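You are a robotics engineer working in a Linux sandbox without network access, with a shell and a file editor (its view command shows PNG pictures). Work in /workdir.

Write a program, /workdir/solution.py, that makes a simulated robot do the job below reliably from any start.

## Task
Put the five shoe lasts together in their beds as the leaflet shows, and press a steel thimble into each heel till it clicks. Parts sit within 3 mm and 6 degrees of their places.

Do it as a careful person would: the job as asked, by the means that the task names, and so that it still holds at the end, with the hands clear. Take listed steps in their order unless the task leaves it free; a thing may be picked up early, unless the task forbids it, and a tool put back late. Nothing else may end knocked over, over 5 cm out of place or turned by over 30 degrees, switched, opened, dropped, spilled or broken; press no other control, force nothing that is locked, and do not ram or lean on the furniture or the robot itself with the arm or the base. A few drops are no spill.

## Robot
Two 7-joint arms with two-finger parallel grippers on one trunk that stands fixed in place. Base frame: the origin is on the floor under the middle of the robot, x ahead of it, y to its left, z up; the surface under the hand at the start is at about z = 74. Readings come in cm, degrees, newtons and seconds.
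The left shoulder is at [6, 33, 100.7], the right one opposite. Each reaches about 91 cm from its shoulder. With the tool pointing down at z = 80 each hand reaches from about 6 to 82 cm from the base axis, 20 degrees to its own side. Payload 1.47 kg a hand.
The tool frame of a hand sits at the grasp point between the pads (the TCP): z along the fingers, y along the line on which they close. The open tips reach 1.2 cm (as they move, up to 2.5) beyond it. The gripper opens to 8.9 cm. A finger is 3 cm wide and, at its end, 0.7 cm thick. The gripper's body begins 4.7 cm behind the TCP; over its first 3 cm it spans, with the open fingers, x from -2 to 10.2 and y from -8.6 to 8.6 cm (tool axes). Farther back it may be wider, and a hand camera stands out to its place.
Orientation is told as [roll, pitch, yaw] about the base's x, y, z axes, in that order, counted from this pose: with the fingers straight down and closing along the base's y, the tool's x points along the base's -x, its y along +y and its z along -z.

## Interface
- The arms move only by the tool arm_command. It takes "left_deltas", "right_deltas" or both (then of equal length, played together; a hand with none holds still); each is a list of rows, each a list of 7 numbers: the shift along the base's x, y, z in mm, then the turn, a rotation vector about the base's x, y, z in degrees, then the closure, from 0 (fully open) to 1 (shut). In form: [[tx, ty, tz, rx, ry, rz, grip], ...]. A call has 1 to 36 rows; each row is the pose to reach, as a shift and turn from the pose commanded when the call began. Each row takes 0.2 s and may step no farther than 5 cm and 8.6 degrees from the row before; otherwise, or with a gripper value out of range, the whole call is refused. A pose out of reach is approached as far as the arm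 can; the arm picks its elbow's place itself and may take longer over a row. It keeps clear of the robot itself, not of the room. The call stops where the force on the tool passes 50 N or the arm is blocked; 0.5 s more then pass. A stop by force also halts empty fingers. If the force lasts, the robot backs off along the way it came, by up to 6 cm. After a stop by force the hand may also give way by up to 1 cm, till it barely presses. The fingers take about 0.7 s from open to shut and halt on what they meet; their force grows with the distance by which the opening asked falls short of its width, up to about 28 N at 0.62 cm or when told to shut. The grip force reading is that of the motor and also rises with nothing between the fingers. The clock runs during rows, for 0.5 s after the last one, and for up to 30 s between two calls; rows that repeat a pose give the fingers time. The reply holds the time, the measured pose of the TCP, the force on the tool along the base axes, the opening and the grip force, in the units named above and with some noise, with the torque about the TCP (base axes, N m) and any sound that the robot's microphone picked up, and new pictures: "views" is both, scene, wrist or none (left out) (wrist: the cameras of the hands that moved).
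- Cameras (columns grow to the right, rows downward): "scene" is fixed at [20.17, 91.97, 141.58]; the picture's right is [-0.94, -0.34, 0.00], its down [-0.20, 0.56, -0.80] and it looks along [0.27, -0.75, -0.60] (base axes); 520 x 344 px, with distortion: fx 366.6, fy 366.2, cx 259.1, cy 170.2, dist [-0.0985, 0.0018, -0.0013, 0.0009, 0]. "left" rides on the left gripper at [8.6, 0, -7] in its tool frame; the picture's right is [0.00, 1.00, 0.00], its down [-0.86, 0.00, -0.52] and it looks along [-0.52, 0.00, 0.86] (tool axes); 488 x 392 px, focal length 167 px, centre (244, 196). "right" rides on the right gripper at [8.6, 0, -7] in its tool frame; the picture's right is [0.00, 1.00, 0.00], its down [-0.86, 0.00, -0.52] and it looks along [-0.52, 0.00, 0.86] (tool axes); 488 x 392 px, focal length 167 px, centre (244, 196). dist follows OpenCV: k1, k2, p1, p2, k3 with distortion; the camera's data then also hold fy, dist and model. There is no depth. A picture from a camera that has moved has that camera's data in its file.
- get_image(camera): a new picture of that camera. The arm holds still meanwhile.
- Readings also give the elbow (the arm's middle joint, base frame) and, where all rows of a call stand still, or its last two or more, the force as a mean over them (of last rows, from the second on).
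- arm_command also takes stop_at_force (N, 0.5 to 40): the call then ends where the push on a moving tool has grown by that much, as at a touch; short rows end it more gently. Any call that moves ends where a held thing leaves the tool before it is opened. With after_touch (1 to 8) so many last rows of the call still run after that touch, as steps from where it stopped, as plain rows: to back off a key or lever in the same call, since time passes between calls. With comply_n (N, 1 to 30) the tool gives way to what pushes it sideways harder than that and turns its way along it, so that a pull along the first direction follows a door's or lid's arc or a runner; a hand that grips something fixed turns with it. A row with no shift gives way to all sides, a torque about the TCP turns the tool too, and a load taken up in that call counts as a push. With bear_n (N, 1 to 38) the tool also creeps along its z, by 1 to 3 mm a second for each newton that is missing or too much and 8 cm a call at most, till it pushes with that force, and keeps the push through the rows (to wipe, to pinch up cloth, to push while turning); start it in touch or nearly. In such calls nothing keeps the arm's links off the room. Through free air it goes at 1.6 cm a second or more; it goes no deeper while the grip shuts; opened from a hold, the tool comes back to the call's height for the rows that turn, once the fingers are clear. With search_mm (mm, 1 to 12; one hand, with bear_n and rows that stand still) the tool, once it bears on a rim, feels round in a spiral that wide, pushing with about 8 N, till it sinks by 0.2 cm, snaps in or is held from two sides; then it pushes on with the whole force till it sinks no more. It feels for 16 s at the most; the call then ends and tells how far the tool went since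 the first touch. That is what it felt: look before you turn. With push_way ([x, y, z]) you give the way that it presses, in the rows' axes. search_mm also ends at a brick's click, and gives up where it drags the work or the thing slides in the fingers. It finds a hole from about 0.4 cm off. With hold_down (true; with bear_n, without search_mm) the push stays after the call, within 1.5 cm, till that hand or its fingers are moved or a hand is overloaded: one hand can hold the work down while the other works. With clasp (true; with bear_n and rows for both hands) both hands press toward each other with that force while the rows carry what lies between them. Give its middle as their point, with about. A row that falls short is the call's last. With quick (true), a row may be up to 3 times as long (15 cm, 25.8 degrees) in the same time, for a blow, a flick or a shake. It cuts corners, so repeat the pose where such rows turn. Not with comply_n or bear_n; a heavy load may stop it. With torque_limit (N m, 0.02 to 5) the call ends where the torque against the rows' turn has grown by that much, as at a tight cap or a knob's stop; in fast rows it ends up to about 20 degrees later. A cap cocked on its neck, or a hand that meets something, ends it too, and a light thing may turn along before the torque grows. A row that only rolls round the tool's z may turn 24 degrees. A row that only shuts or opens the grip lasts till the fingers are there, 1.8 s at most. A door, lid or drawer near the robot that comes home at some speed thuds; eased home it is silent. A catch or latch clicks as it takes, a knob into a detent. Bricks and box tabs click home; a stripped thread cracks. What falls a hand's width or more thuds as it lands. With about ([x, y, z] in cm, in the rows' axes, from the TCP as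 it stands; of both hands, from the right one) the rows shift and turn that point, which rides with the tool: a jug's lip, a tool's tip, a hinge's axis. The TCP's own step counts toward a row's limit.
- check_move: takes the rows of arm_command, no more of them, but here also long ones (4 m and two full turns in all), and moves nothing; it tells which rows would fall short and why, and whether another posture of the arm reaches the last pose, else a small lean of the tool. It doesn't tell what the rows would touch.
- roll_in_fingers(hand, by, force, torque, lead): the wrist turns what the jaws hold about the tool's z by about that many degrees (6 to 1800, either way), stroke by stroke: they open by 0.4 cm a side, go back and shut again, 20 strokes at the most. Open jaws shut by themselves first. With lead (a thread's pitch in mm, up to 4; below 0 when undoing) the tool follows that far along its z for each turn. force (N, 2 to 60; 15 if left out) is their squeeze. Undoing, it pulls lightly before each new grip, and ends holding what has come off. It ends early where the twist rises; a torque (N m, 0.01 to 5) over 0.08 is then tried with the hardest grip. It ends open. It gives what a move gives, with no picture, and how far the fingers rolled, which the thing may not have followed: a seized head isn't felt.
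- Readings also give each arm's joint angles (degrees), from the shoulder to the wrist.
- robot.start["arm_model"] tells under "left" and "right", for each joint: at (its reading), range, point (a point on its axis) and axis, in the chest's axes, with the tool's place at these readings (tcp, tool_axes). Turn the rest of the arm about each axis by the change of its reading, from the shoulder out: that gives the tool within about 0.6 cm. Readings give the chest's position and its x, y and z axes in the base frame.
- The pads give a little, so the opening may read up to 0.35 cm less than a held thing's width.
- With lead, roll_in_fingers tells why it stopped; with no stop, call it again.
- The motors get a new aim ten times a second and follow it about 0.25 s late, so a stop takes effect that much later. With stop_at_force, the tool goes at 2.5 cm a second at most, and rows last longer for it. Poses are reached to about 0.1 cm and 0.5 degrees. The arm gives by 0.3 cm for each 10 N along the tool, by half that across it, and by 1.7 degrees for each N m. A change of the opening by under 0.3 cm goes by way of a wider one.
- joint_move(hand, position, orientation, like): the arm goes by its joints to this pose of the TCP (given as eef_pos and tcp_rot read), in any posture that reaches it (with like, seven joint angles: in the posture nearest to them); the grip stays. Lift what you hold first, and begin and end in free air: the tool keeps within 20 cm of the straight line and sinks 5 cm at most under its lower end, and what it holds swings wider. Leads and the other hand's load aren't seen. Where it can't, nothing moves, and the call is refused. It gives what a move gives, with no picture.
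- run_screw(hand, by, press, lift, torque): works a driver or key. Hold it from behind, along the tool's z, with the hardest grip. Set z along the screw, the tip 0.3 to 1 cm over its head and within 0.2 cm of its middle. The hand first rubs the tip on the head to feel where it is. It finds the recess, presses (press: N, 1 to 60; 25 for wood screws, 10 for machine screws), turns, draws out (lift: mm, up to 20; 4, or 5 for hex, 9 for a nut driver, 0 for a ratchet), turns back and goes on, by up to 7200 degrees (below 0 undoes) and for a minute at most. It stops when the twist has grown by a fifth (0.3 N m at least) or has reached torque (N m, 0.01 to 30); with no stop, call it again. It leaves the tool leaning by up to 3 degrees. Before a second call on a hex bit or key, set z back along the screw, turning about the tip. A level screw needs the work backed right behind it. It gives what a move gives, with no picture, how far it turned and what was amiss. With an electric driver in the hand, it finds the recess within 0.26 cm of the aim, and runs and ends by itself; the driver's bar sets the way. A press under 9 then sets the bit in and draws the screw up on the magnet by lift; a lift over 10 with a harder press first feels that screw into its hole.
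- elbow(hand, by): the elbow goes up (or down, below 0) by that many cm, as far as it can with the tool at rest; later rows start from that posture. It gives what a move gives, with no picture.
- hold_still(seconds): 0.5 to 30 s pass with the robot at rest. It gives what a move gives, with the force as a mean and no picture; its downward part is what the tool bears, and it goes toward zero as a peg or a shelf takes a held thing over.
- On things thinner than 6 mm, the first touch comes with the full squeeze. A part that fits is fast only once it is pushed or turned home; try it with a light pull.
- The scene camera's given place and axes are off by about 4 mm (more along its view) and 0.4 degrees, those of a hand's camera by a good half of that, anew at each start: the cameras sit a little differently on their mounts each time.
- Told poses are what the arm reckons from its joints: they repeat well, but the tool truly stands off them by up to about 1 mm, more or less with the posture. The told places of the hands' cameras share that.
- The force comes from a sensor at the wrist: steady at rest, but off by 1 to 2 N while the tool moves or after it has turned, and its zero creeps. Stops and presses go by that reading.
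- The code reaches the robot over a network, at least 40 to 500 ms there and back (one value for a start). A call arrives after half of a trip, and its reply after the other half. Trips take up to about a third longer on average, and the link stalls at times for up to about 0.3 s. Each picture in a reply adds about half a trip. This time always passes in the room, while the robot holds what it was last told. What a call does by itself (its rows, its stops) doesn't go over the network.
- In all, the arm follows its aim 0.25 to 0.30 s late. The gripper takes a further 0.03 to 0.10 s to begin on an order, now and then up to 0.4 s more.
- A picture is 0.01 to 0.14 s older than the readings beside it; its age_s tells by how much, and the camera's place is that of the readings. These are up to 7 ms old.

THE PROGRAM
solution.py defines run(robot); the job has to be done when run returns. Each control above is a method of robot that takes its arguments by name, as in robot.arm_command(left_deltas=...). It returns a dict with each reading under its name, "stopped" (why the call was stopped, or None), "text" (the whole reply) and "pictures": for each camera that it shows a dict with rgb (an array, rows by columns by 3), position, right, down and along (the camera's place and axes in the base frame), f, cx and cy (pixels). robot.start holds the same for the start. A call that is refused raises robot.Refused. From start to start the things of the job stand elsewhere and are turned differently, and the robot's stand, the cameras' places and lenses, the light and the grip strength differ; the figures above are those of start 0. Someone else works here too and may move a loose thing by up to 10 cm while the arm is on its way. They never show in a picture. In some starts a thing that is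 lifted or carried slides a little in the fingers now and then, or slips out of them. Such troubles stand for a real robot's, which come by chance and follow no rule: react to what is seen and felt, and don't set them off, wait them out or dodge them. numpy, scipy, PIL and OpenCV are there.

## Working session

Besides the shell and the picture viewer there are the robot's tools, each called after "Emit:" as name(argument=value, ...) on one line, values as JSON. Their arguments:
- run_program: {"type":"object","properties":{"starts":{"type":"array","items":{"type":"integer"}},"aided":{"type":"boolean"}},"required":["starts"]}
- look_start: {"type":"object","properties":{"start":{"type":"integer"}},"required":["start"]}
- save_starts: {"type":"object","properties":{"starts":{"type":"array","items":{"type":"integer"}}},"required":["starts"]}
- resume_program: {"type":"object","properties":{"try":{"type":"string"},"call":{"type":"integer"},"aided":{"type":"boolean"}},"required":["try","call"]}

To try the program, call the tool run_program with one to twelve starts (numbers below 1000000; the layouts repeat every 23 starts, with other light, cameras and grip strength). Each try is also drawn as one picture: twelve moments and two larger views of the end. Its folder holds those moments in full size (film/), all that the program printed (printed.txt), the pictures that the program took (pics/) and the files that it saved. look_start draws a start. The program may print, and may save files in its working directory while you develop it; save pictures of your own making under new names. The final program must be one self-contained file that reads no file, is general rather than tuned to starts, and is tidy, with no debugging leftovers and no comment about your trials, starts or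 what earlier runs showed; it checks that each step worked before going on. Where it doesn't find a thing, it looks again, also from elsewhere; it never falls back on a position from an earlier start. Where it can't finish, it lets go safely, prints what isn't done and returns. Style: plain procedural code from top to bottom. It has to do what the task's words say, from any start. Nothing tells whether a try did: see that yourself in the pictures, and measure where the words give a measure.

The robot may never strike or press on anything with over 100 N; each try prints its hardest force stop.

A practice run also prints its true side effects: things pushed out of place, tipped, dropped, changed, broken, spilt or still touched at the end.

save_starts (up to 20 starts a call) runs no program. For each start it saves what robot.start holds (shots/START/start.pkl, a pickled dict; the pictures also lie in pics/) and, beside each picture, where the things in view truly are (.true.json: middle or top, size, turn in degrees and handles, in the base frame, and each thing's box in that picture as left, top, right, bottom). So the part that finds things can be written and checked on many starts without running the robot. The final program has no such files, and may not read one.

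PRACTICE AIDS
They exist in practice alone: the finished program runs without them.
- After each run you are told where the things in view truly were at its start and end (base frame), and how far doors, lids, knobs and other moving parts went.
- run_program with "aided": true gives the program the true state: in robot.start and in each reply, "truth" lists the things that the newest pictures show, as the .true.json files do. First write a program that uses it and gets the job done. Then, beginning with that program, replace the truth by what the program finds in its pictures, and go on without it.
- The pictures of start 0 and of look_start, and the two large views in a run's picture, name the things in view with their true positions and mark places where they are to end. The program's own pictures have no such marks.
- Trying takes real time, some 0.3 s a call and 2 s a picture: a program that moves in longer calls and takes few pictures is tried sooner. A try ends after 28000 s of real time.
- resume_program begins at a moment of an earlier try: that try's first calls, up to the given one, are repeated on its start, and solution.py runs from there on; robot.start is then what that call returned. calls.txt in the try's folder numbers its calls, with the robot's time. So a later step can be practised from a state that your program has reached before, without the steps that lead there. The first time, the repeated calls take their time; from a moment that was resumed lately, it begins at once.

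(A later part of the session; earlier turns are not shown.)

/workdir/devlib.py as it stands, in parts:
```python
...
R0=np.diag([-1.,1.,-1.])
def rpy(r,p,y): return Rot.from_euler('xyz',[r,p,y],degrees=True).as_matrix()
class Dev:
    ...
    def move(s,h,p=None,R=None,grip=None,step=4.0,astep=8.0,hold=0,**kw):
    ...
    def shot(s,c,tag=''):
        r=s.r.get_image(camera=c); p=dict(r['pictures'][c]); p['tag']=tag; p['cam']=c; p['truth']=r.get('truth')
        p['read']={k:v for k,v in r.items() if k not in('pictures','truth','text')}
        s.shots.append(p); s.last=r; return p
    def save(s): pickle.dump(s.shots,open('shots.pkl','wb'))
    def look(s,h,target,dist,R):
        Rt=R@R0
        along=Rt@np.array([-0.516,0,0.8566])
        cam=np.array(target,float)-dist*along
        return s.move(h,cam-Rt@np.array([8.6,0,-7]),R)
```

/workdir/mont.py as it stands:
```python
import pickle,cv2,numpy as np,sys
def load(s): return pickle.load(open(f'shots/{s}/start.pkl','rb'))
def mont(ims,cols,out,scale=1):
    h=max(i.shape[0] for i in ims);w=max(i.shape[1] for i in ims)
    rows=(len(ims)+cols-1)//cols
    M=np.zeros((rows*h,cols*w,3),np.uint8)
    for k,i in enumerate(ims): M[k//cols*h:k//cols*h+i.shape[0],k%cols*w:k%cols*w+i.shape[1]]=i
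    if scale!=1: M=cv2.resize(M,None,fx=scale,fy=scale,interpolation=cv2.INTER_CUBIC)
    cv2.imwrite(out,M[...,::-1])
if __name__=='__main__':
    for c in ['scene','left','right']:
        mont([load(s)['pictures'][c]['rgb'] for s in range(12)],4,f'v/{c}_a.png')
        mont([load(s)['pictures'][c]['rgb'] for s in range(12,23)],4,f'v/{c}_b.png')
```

Emit:
run_program(starts=[0], aided=true)

```text
start 0: the program ran to its end; ended at 10 s after 8 calls; force stops 0; side effects: none; picture: runs/003_start0/film.png
truly, at the start (base frame, cm): yellow last forepart middle [74.2, 13.6, 76.7], turned -166.0 degrees; yellow last heel middle [64.8, -33.2, 76.8], turned 83.0 degrees; green last forepart middle [41.8, 48.5, 76.7], turned -148.0 degrees; green last heel middle [44.4, -25.2, 76.8], turned 121.0 degrees; orange last forepart middle [64.1, 49.5, 76.7], turned 71.0 degrees; orange last heel middle [80.5, -32.3, 76.8], turned 159.0 degrees; blue last forepart middle [57.4, 27.6, 76.7], turned -168.0 degrees; blue last heel middle [67.4, -21.8, 76.8], turned -171.0 degrees; red last forepart middle [60.2, 38.5, 76.7], turned -79.0 degrees; red last heel middle [53.8, -24.2, 76.8], turned 83.0 degrees; steel thimble middle [38.8, -1.5, 74.7], turned 96.0 degrees; steel thimble middle [39.2, 32.2, 75.4], turned 155.0 degrees; steel thimble middle [37.4, -6.0, 75.4], turned -29.0 degrees; steel thimble middle [40.2, 26.3, 75.4], turned -5.0 degrees; steel thimble middle [42.1, 15.9, 75.4], turned 168.0 degrees; thimble block middle [43.7, -2.5, 74.8], turned -88.0 degrees
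truly, at the end (base frame, cm): yellow last forepart middle [74.2, 13.6, 76.7], turned -166.0 degrees; yellow last heel middle [64.8, -33.2, 76.8], turned 83.0 degrees; green last forepart middle [41.8, 48.5, 76.7], turned -148.0 degrees; green last heel middle [44.4, -25.2, 76.8], turned 121.0 degrees; orange last forepart middle [64.1, 49.5, 76.7], turned 71.0 degrees; orange last heel middle [80.5, -32.3, 76.8], turned 159.0 degrees; blue last forepart middle [57.4, 27.6, 76.7], turned -168.0 degrees; blue last heel middle [67.4, -21.8, 76.8], turned -171.0 degrees; red last forepart middle [60.2, 38.5, 76.7], turned -79.0 degrees; red last heel middle [53.8, -24.2, 76.8], turned 83.0 degrees; steel thimble middle [38.8, -1.5, 74.7], turned 96.0 degrees; steel thimble middle [39.2, 32.2, 75.4], turned 155.0 degrees; steel thimble middle [37.4, -6.0, 75.4], turned -29.0 degrees; steel thimble middle [40.2, 26.3, 75.4], turned -5.0 degrees; steel thimble middle [42.1, 15.9, 75.4], turned 168.0 degrees; leaflet middle [90.8, 2.2, 87.3], turned -87.0 degrees
44.4, -25.2, 76.8], 'size': [4.4, 6.2, 5.6], 'yaw': 121.0, 'tilt': 0, 'foot_top_z': [74.0, 79.6]}, {'name': 'orange last forepart', 'centre': [64.1, 49.5, 76.7], 'size': [5.5, 9.7, 5.5], 'yaw': 71.0, 'tilt': 0, 'foot_top_z': [74.0, 79.5]}, {'name': 'orange last heel', 'centre': [80.5, -32.3, 76.8], 'size': [4.5, 6.5, 5.6], 'yaw': 159.0, 'tilt': 0, 'foot_top_z': [74.0, 79.6]}, {'name': 'blue last forepart', 'centre': [57.4, 27.6, 76.7], 'size': [5.6, 10.1, 5.5], 'yaw': -168.0, 'tilt': 0, 'foot_top_z': [74.0, 79.5]}, {'name': 'blue last heel', 'centre': [67.4, -21.8, 76.8], 'size': [4.6, 6.8, 5.6], 'yaw': -171.0, 'tilt': 0, 'foot_top_z': [74.0, 79.6]}, {'name': 'red last forepart', 'centre': [60.2, 38.5, 76.7], 'size':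 [5.8, 10.5, 5.5], 'yaw': -79.0, 'tilt': 0, 'foot_top_z': [74.0, 79.5]}, {'name': 'red last heel', 'centre': [53.8, -24.2, 76.8], 'size': [4.7, 7.1, 5.6], 'yaw': 83.0, 'tilt': 0, 'foot_top_z': [74.0, 79.6]}, {'name': 'steel thimble', 'centre': [38.8, -1.5, 74.7], 'size': [1.6, 1.6, 2.8], 'yaw': 96.0, 'tilt': 85, 'foot_top_z': [73.6, 75.8]}, {'name': 'steel thimble', 'centre': [39.2, 32.2, 75.4], 'size': [1.6, 1.6, 2.8], 'yaw': 155.0, 'tilt': 0, 'foot_top_z': [74.0, 76.8]}, {'name': 'steel thimble', 'centre': [37.4, -6.0, 75.4], 'size': [1.6, 1.6, 2.8], 'yaw': -29.0, 'tilt': 0, 'foot_top_z': [74.0, 76.8]}, {'name': 'steel thimble', 'centre': [40.2, 26.3, 75.4], 'size': [1.6, 1.6, 2.8], 'yaw': -5.0, 'tilt': 0, 'foot_top_z': [74.0, 76.8]}, {'name': 'steel thimble', 'centre': [42.1, 15.9, 75.4], 'size': [1.6, 1.6, 2.8], 'yaw': 168.0, 'tilt': 0, 'foot_top_z': [74.0, 76.8]}, {'name': 'thimble block', 'centre': [43.7, -2.5, 74.8], 'size': [25.0, 4.0, 1.6], 'yaw': -88.0, 'tilt': 0, 'foot_top_z': [74.0, 75.6]}]
clock: 5.2
left_eef_pos: [43.03, 34.88, 105.99]
left_tcp_rot: [0.0, 0.0, 0.0]
left_contact_force: [-0.1, 0.2, 0.0]
left_ft_torque: [-0.03, -0.02, -0.01]
left_finger_gap: 8.89
left_finger_force: 0.0
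left_joint angles: [30.2, -24.2, -26.9, 122.4, -10.9, 79.6, -172.6]
left_elbow: [0.5, 38.9, 129.3]
right_eef_pos: [61.99, -3.16, 102.0]
right_tcp_rot: [0.0, 0.0, 0.0]
right_contact_force: [0.1, 0.0, -0.1]
right_ft_torque: [0.01, 0.02, 0.01]
right_finger_gap: 8.89
right_finger_force: 0.0
right_joint angles: [3.7, 41.5, 45.1, 58.7, -28.0, 89.4, -139.1]
right_elbow: [27.91, -27.9, 120.21]
right joints allow a turn about the tool's z of: [330.0, -40.0]
chest position: [0.01, 0.0, 100.7]
chest axes: [[1.0, 0.0, 0.0], [0.0, 1.0, 0.0], [0.0, 0.0, 1.0]]
taken
```

```bash
cd /workdir; ls -R runs/003_start0; cat runs/003_start0/calls.txt | cut -c1-300; python3 - <<'E'
import pickle,cv2,sys
sys.path.insert(0,'/workdir')
from mont import mont
S=pickle.load(open('/workdir/runs/003_start0/shots.pkl','rb'))
for s in S: print(s['position'],s['along'],s['read']['right_eef_pos'] if 'right_eef_pos' in s['read'] else s['read'], [t for t in s['truth'] if 'last' not in t['name'] and 'steel' not in t['name']])
mont([s['rgb'][::-1,::-1] for s in S[:3]]+[S[3]['rgb']],2,'v/a.png',2)
E
```

```text
runs/003_start0:
calls.txt
film
film.png
pics
printed.txt
shots.pkl
solution.py

runs/003_start0/film:
00_0s.png
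01_0s.png
02_5s.png
03_5s.png
04_5s.png
05_5s.png
06_10s.png
07_10s.png
08_10s.png
09_10s.png
10_10s.png
11_10s.png

runs/003_start0/pics:
000_left.json
000_left.png
000_right.json
000_right.png
000_scene.json
000_scene.png
004_right.json
004_right.png
006_right.json
006_right.png
008_right.json
008_right.png
009_scene.json
009_scene.png
1 2.6 s arm_command
2 5.2 s arm_command
3 5.3 s get_image
4 8.0 s arm_command
5 8.1 s get_image
6 9.4 s arm_command
7 9.5 s get_image
8 9.7 s get_image
[ 53.37  -3.17 109.15] [ 5.157e-01  5.000e-04 -8.567e-01] {'stopped': None, 'taken': ''} [{'name': 'thimble block', 'centre': [43.7, -2.5, 74.8], 'size': [25.0, 4.0, 1.6], 'yaw': -88.0, 'tilt': 0, 'foot_top_z': [74.0, 75.6]}]
[ 58.91  -3.02 105.12] [ 0.9698 -0.0015 -0.2438] {'stopped': None, 'taken': ''} [{'name': 'leaflet', 'centre': [90.8, 2.2, 87.3], 'size': [42.0, 19.3, 26.5], 'yaw': -87.0, 'tilt': 0, 'foot_top_z': [74.0, 100.5]}]
[ 65.09  -3.07 104.1 ] [ 0.9877  0.0035 -0.156 ] {'stopped': None, 'taken': ''} [{'name': 'leaflet', 'centre': [90.8, 2.2, 87.3], 'size': [42.0, 19.3, 26.5], 'yaw': -87.0, 'tilt': 0, 'foot_top_z': [74.0, 100.5]}]
[ 20.17  91.97 141.58] [ 0.271  -0.7536 -0.5988] {'stopped': None, 'taken': ''} [{'name': 'leaflet', 'centre': [90.8, 2.2, 87.3], 'size': [42.0, 19.3, 26.5], 'yaw': -87.0, 'tilt': 0, 'foot_top_z': [74.0, 100.5]}]
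```

View /workdir/v/a.png

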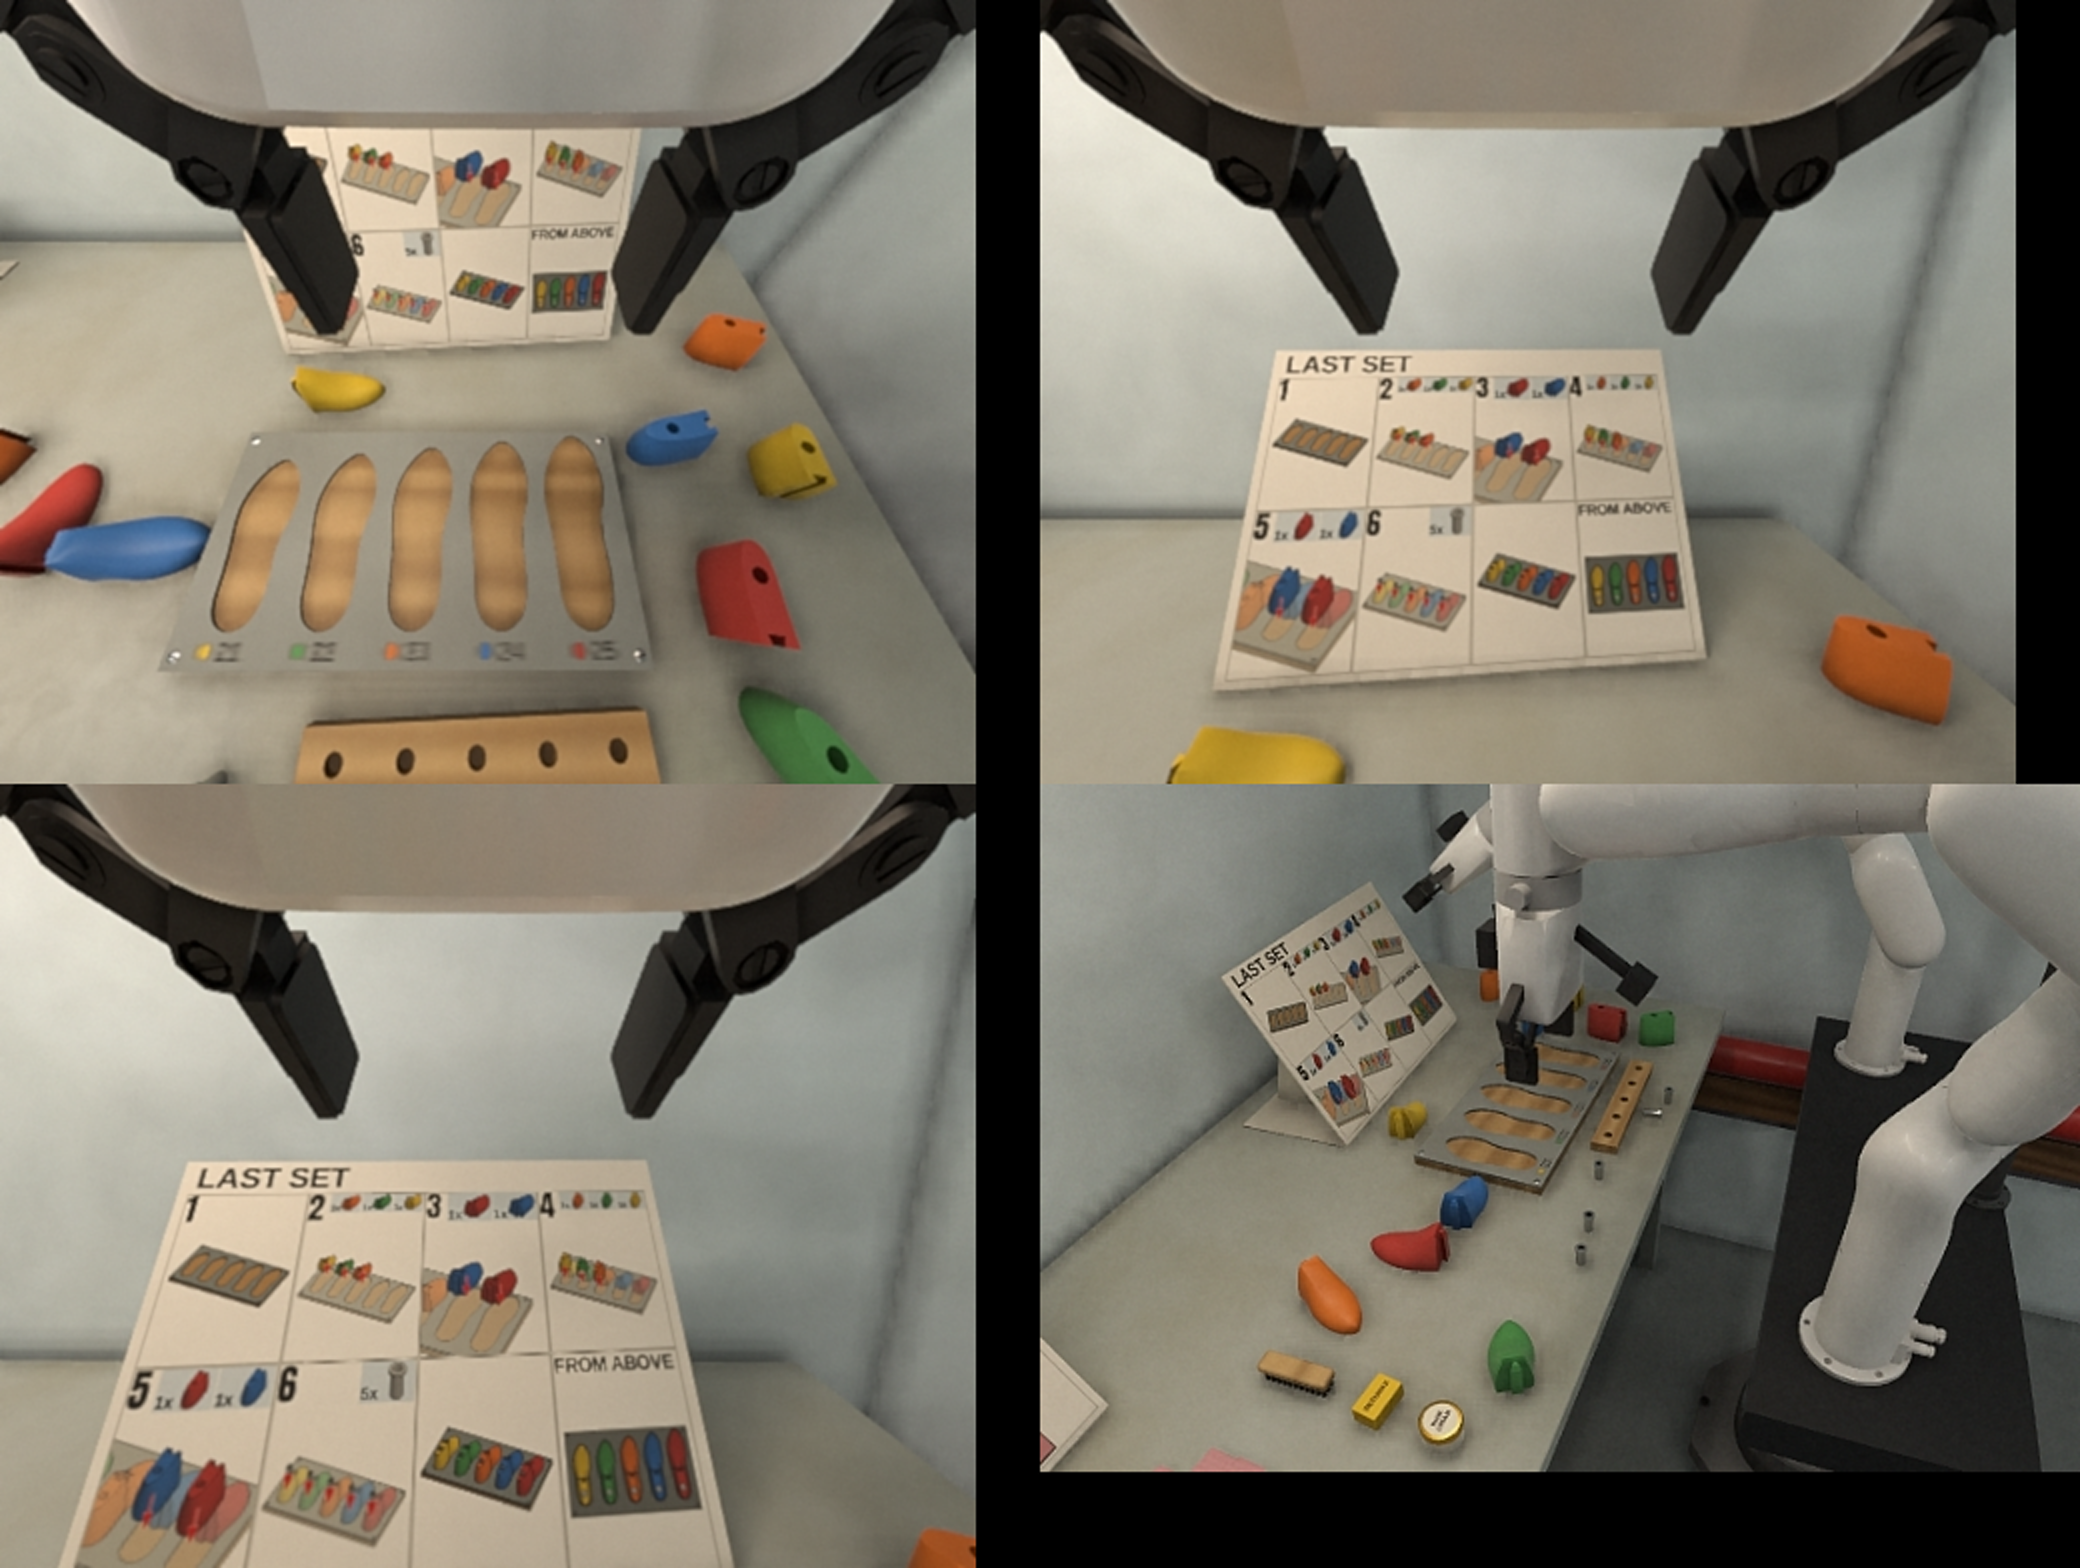

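```bash
cd /workdir; cat > body.py <<'E'
def run(robot):
    d=Dev(robot)
    d.move('left',[40,45,106])
    d.move('right',[60,-10,102],rpy(0,-55,0))
    n=np.array([-.89,0,.454]);u=np.array([.454,0,.89])
    R=rpy(0,-55,0)
    for a,ys in ((20,(-12,-3,6,15)),(7,(15,6,-3,-12))):
        for y in ys:
            cam=np.array([81.2-0.052*(y-2),y,74.5])+a*u+13*n
            d.move('right',cam-R@R0@np.array([8.6,0,-7]),R,hold=1)
            d.shot('right','leaf')
    d.move('right',[60,-10,102],rpy(0,-55,0))
    d.move('right',[60,-10,95],rpy(0,0,0))
    for x in (54,62):
      for y in (-10,-2,6,14):
        d.look('right',[x,y,76],15,rpy(0,20,0)); d.move('right'); d.shot('right','plate')
    d.move('right',[55,-25,95],rpy(0,0,0))
    d.save()
E
cat devlib.py body.py > solution.py
```

```text
(no output)
```

Emit:
run_program(starts=[0], aided=true)

```text
start 0: the program ran to its end; ended at 46 s after 45 calls; force stops 0; side effects: none; picture: runs/004_start0/film.png
truly, at the start (base frame, cm): yellow last forepart middle [74.2, 13.6, 76.7], turned -166.0 degrees; yellow last heel middle [64.8, -33.2, 76.8], turned 83.0 degrees; green last forepart middle [41.8, 48.5, 76.7], turned -148.0 degrees; green last heel middle [44.4, -25.2, 76.8], turned 121.0 degrees; orange last forepart middle [64.1, 49.5, 76.7], turned 71.0 degrees; orange last heel middle [80.5, -32.3, 76.8], turned 159.0 degrees; blue last forepart middle [57.4, 27.6, 76.7], turned -168.0 degrees; blue last heel middle [67.4, -21.8, 76.8], turned -171.0 degrees; red last forepart middle [60.2, 38.5, 76.7], turned -79.0 degrees; red last heel middle [53.8, -24.2, 76.8], turned 83.0 degrees; steel thimble middle [38.8, -1.5, 74.7], turned 96.0 degrees; steel thimble middle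 [39.2, 32.2, 75.4], turned 155.0 degrees; steel thimble middle [37.4, -6.0, 75.4], turned -29.0 degrees; steel thimble middle [40.2, 26.3, 75.4], turned -5.0 degrees; steel thimble middle [42.1, 15.9, 75.4], turned 168.0 degrees; thimble block middle [43.7, -2.5, 74.8], turned -88.0 degrees
truly, at the end (base frame, cm): yellow last forepart middle [74.2, 13.6, 76.7], turned -166.0 degrees; yellow last heel middle [64.8, -33.2, 76.8], turned 83.0 degrees; green last forepart middle [41.8, 48.5, 76.7], turned -148.0 degrees; green last heel middle [44.4, -25.2, 76.8], turned 121.0 degrees; orange last forepart middle [64.1, 49.5, 76.7], turned 71.0 degrees; orange last heel middle [80.5, -32.3, 76.8], turned 159.0 degrees; blue last forepart middle [57.4, 27.6, 76.7], turned -168.0 degrees; blue last heel middle [67.4, -21.8, 76.8], turned -171.0 degrees; red last forepart middle [60.2, 38.5, 76.7], turned -79.0 degrees; red last heel middle [53.8, -24.2, 76.8], turned 83.0 degrees; steel thimble middle [38.8, -1.5, 74.7], turned 96.0 degrees; steel thimble middle [39.2, 32.2, 75.4], turned 155.0 degrees; steel thimble middle [37.4, -6.0, 75.4], turned -29.0 degrees; steel thimble middle [40.2, 26.3, 75.4], turned -5.0 degrees; steel thimble middle [42.1, 15.9, 75.4], turned 168.0 degrees; cream jar middle [44.5, 59.5, 75.5], turned -90.0 degrees
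short right [ 89.63682166  -3.         101.23167253] [ 0.06317834 -3.15       -0.05167253]
short right [ 89.16882166   6.         101.23167253] [  0.44117834 -11.91        -0.15167253]
short right [ 88.70082166  15.         101.23167253] [  0.86917834 -20.71        -0.14167253]
short right [82.79882166 15.         89.66167253] [  0.81117834 -20.76        -0.20167253]
short right [83.26682166  6.         89.66167253] [  0.88317834 -20.72        -0.15167253]
short right [83.73482166 -3.         89.66167253] [  0.84517834 -20.74        -0.20167253]
STOP stopped in row 4 (right hand): the arm was blocked (forearm on something outside); the commanded pose is now the measured one
short right [56.80861147 14.         81.20212482] [-0.14861147 -5.93       -0.10212482]
short right [56.80861147 14.         81.20212482] [-0.12861147 -5.97       -0.09212482]
short right [ 64.80861147 -10.          81.20212482] [-0.09861147 -6.         -0.06212482]
short right [ 64.80861147 -10.          81.20212482] [-0.08861147 -5.98       -0.09212482]
short right [64.80861147 -2.         81.20212482] [-0.06861147 -6.04       -0.12212482]
short right [64.80861147 -2.         81.20212482] [-0.10861147 -6.01       -0.07212482]
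short right [64.80861147  6.         81.20212482] [ -0.23861147 -12.95        -0.11212482]
short right [64.80861147  6.         81.20212482] [ -0.23861147 -12.97        -0.08212482]
short right [64.80861147 14.         81.20212482] [ -0.36861147 -20.7         -0.10212482]
short right [64.80861147 14.         81.20212482] [ -0.36861147 -20.7         -0.10212482]
STOP stopped in row 11 (right hand): the arm was blocked (forearm on something outside); the commanded pose is now the measured one
```

```bash
cd /workdir; python3 - <<'E'
import pickle,cv2,sys
sys.path.insert(0,'/workdir')
from mont import mont
S=pickle.load(open('/workdir/runs/004_start0/shots.pkl','rb'))
for s in S: print(s['position'],s['along'])
mont([s['rgb'][::-1,::-1] for s in S],4,'v/a.png',1)
E
```

```text
[ 79.42 -12.    98.4 ] [ 9.975e-01 -7.000e-04 -7.010e-02]
[79.03 -6.16 98.28] [ 0.9978  0.0036 -0.0665]
[78.95 -5.95 98.16] [ 0.9978  0.0039 -0.0668]
[78.89 -5.73 98.18] [ 0.9978  0.0042 -0.0665]
[72.93 -5.75 86.58] [ 0.9978  0.0045 -0.0662]
[ 73.47 -14.73  86.56] [ 0.9978  0.0044 -0.0661]
[ 73.88 -23.74  86.51] [ 0.9978  0.0044 -0.0665]
[ 74.27 -28.81  86.68] [ 0.9979  0.0065 -0.0652]
[ 51.13 -10.19  90.68] [ 0.1933 -0.0032 -0.9812]
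[51.12 -2.17 90.74] [ 0.1936 -0.0034 -0.9811]
[51.12  5.87 90.69] [ 0.1933 -0.0034 -0.9811]
[51.    7.99 90.74] [ 0.1931  0.0028 -0.9812]
[ 59.03 -16.02  90.73] [ 0.1929  0.0027 -0.9813]
[59.03 -8.04 90.76] [ 0.1928  0.0029 -0.9813]
[58.88 -7.03 90.72] [ 0.1948  0.0033 -0.9808]
[58.77 -6.76 90.71] [ 0.1943  0.0035 -0.9809]
```

View /workdir/v/a.png

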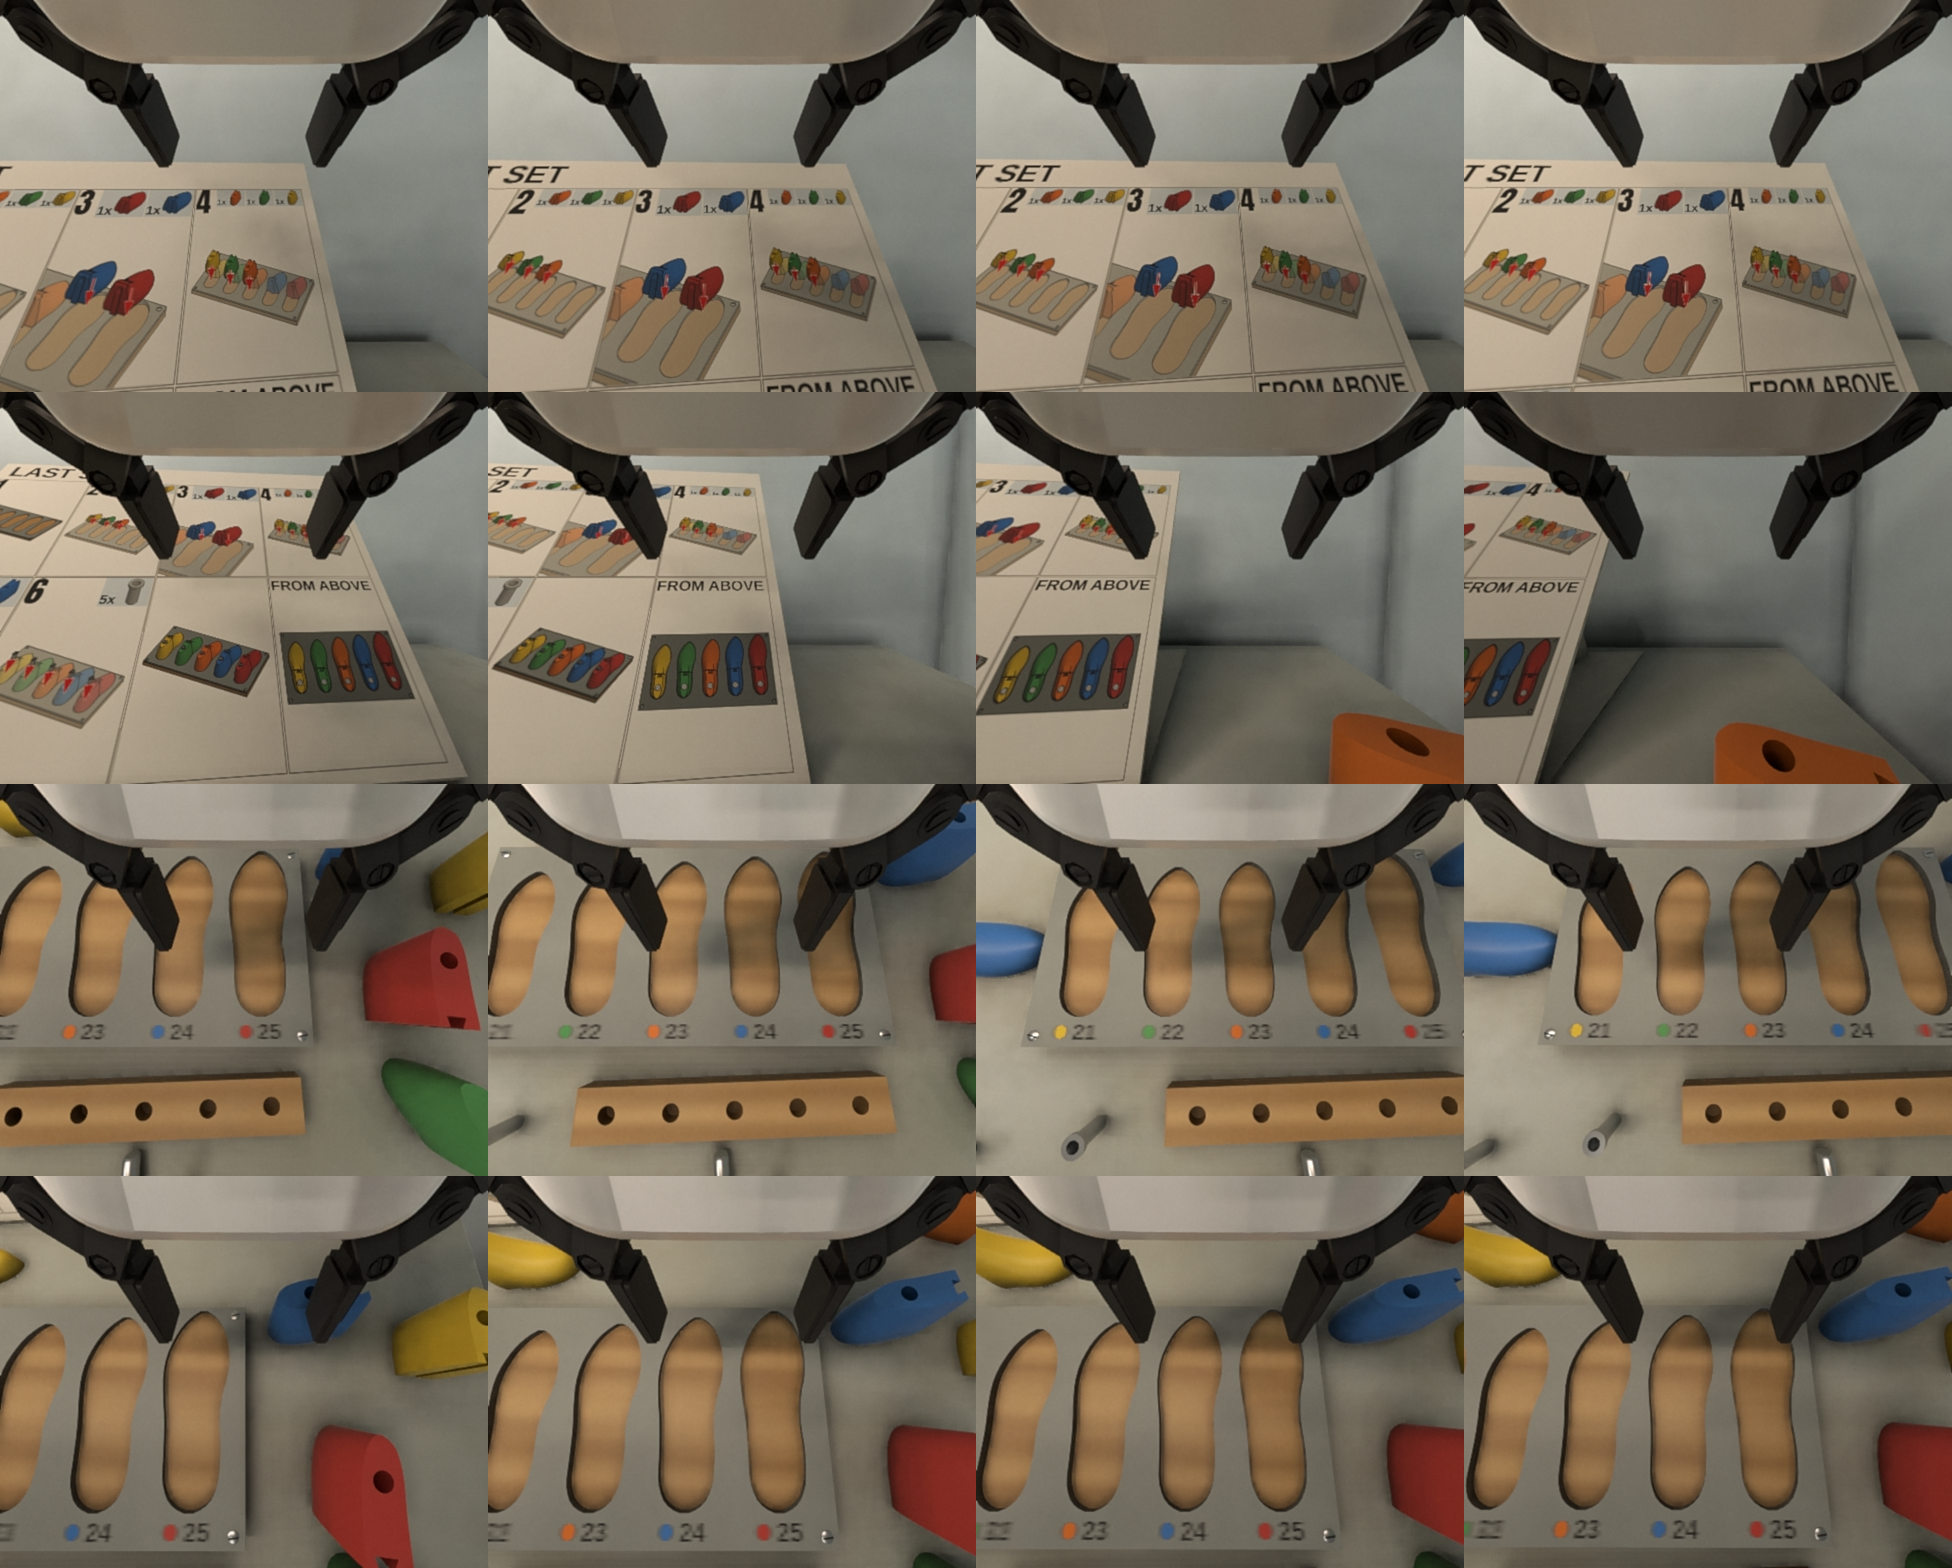

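View /workdir/runs/004_start0/film.png

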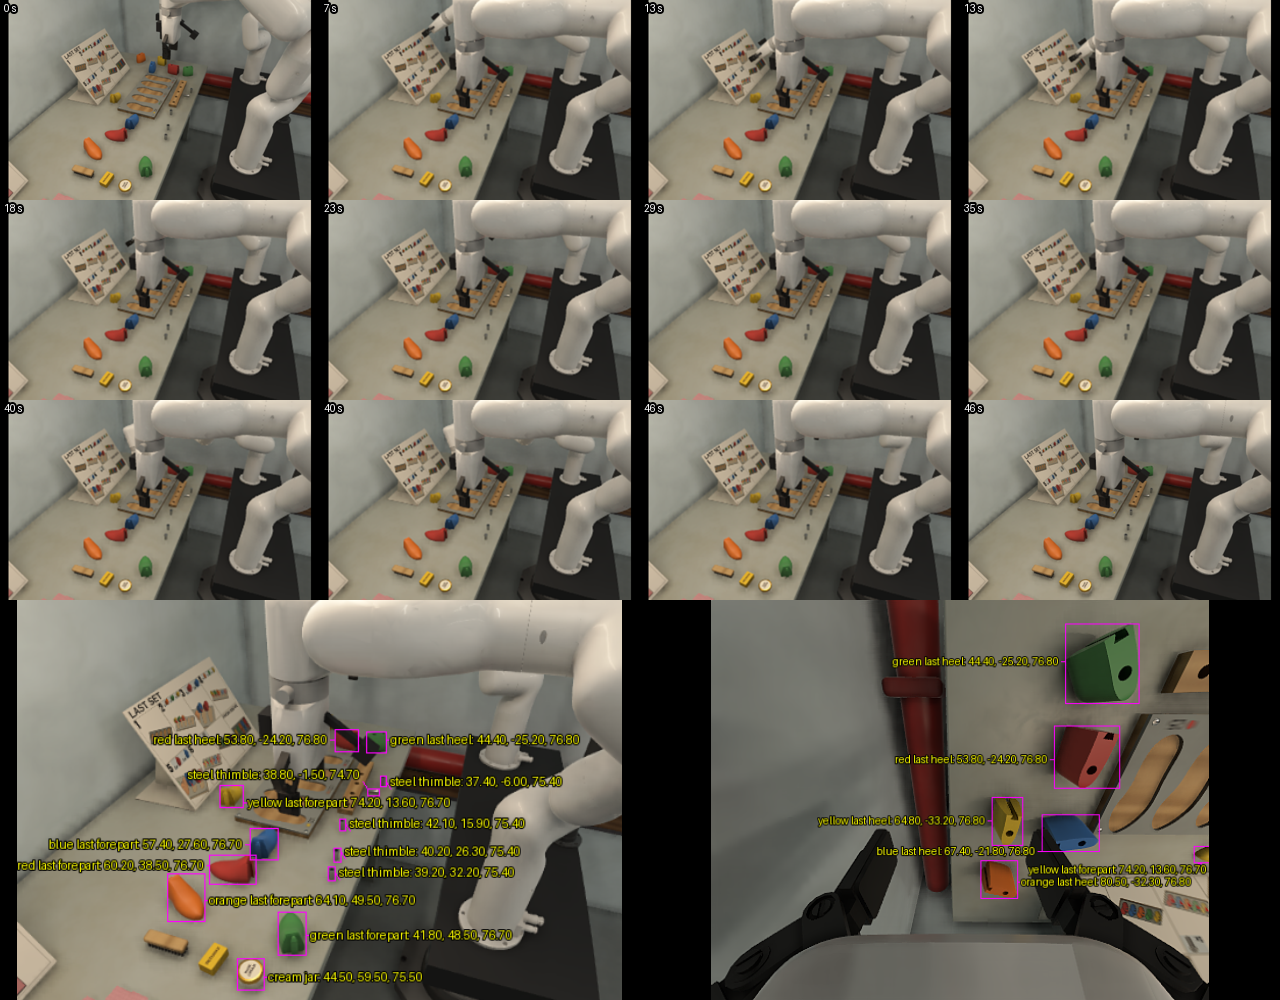

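```bash
cd /workdir; cat > truth.py <<'E'
import json,pickle,numpy as np
def things(s):
    th={}
    for c in ['scene','left','right']:
        for t in json.load(open(f'/workdir/shots/{s}/pics/000_{c}.true.json'))['things']:
            th[(t['name'],tuple(t['centre']))]=t
    return list(th.values())
E
python3 - <<'E'
from truth import *
import cv2
from mont import *
for s in range(23):
    o=[]
    for t in things(s):
        c=np.array(t['centre'][:2]); dl=np.linalg.norm(c-[6,33]); dr=np.linalg.norm(c-[6,-33])
        sh=[6,33] if dl<dr else [6,-33]
        az=np.degrees(np.arctan2(*(c-sh)[::-1]))
        if min(dl,dr)>71: o.append(f"{t['name'].replace(' last','')}{t['centre'][:2]} r={min(dl,dr):.0f} rel={(t['yaw']+90-az+180)%360-180:.0f}")
    print(s,'; '.join(o))
def proj(p,X):
    d=X-p['position'];z=d@p['along'];x=d@p['right']/z;y=d@p['down']/z
    if 'dist' in p:
        k1,k2,p1,p2,k3=p['dist'];r=x*x+y*y;f=1+k1*r+k2*r*r
        x,y=x*f+2*p1*x*y+p2*(r+2*x*x),y*f+p1*(r+2*y*y)+2*p2*x*y
        x=np.where(r>1.2,1e3,x)
    return p['f']*x+p['cx'],p.get('fy',p['f'])*y+p['cy']
ims=[]
for s in (0,1,14,19,20,21):
    P=load(s)['pictures']
    xs=np.arange(120,10,-.25);ys=np.arange(90,-70,-.25)
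    X=np.stack([*np.meshgrid(xs,ys,indexing='ij'),np.full((len(xs),len(ys)),74.)],-1)
    for c in ('scene','left','right'):
        u,v=proj(P[c],X)
        im=cv2.remap(P[c]['rgb'],u.astype('f4'),v.astype('f4'),cv2.INTER_LINEAR)
        for x in range(20,120,20):
            for y in range(-60,90,20): cv2.circle(im,(int((90-y)*4),int((120-x)*4)),1,(255,0,255),-1)
        ims.append(im)
mont(ims[:12],3,'v/a.png')
E
```

```text
0 orange heel[80.5, -32.3] r=75 rel=-112
1 yellow forepart[81.2, 30.9] r=75 rel=103; orange heel[79.1, -21.1] r=74 rel=37
2 yellow heel[79.2, -5.2] r=78 rel=-152; blue heel[80.8, -32.8] r=75 rel=-147; steel thimble[74.7, 10.5] r=72 rel=165; steel thimble[79.2, 14.6] r=75 rel=115
3 yellow forepart[74.8, 53.3] r=72 rel=-4; yellow heel[85.5, -1.4] r=86 rel=41; red forepart[83.1, 39.4] r=77 rel=171; steel thimble[83.2, 6.5] r=82 rel=-66
4 blue heel[73.4, 7.2] r=72 rel=-164
5 yellow forepart[76.7, 47.5] r=72 rel=26; green heel[89.3, -17.1] r=85 rel=-36; orange heel[83.5, -3.8] r=83 rel=-173; blue forepart[77.3, 34.3] r=71 rel=43; steel thimble[83.4, 15.1] r=79 rel=159
6 
7 orange heel[73.6, 2.2] r=74 rel=45
8 blue forepart[78.9, 44.0] r=74 rel=5
9 blue forepart[74.8, 3.2] r=75 rel=-58
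10 
11 yellow forepart[77.7, 26.1] r=72 rel=-97; orange heel[79.7, 4.3] r=79 rel=-77; blue heel[79.3, -20.7] r=74 rel=29; steel thimble[80.1, -4.6] r=79 rel=-37
12 green heel[77.2, 2.0] r=78 rel=33; steel thimble[79.6, -9.1] r=77 rel=-80
13 green heel[80.3, -38.0] r=74 rel=20; blue forepart[77.1, 25.9] r=71 rel=131
14 yellow heel[79.6, -26.1] r=74 rel=108
15 green heel[77.5, -34.1] r=72 rel=18; blue forepart[75.9, 47.9] r=71 rel=169; steel thimble[77.4, 16.1] r=73 rel=-158; steel thimble[77.2, -0.2] r=78 rel=-83
16 yellow forepart[76.7, 40.1] r=71 rel=-157; blue heel[73.5, -8.6] r=72 rel=58
17 red forepart[77.4, 39.2] r=72 rel=-50; steel thimble[74.4, -1.4] r=75 rel=77; steel thimble[78.3, -12.6] r=75 rel=34; steel thimble[77.2, -7.0] r=76 rel=62
18 orange heel[78.8, -2.8] r=79 rel=-81; blue forepart[80.0, 24.2] r=75 rel=60; steel thimble[82.1, -15.9] r=78 rel=-18
19 
20 green heel[79.9, -3.2] r=80 rel=-88; steel thimble[76.4, 3.6] r=76 rel=116
21 yellow forepart[80.7, 34.4] r=75 rel=101; orange forepart[88.0, 49.7] r=84 rel=103; blue heel[85.9, -20.6] r=81 rel=-140
22 orange heel[71.7, -0.8] r=73 rel=-72; blue forepart[78.9, 24.7] r=73 rel=-80
```

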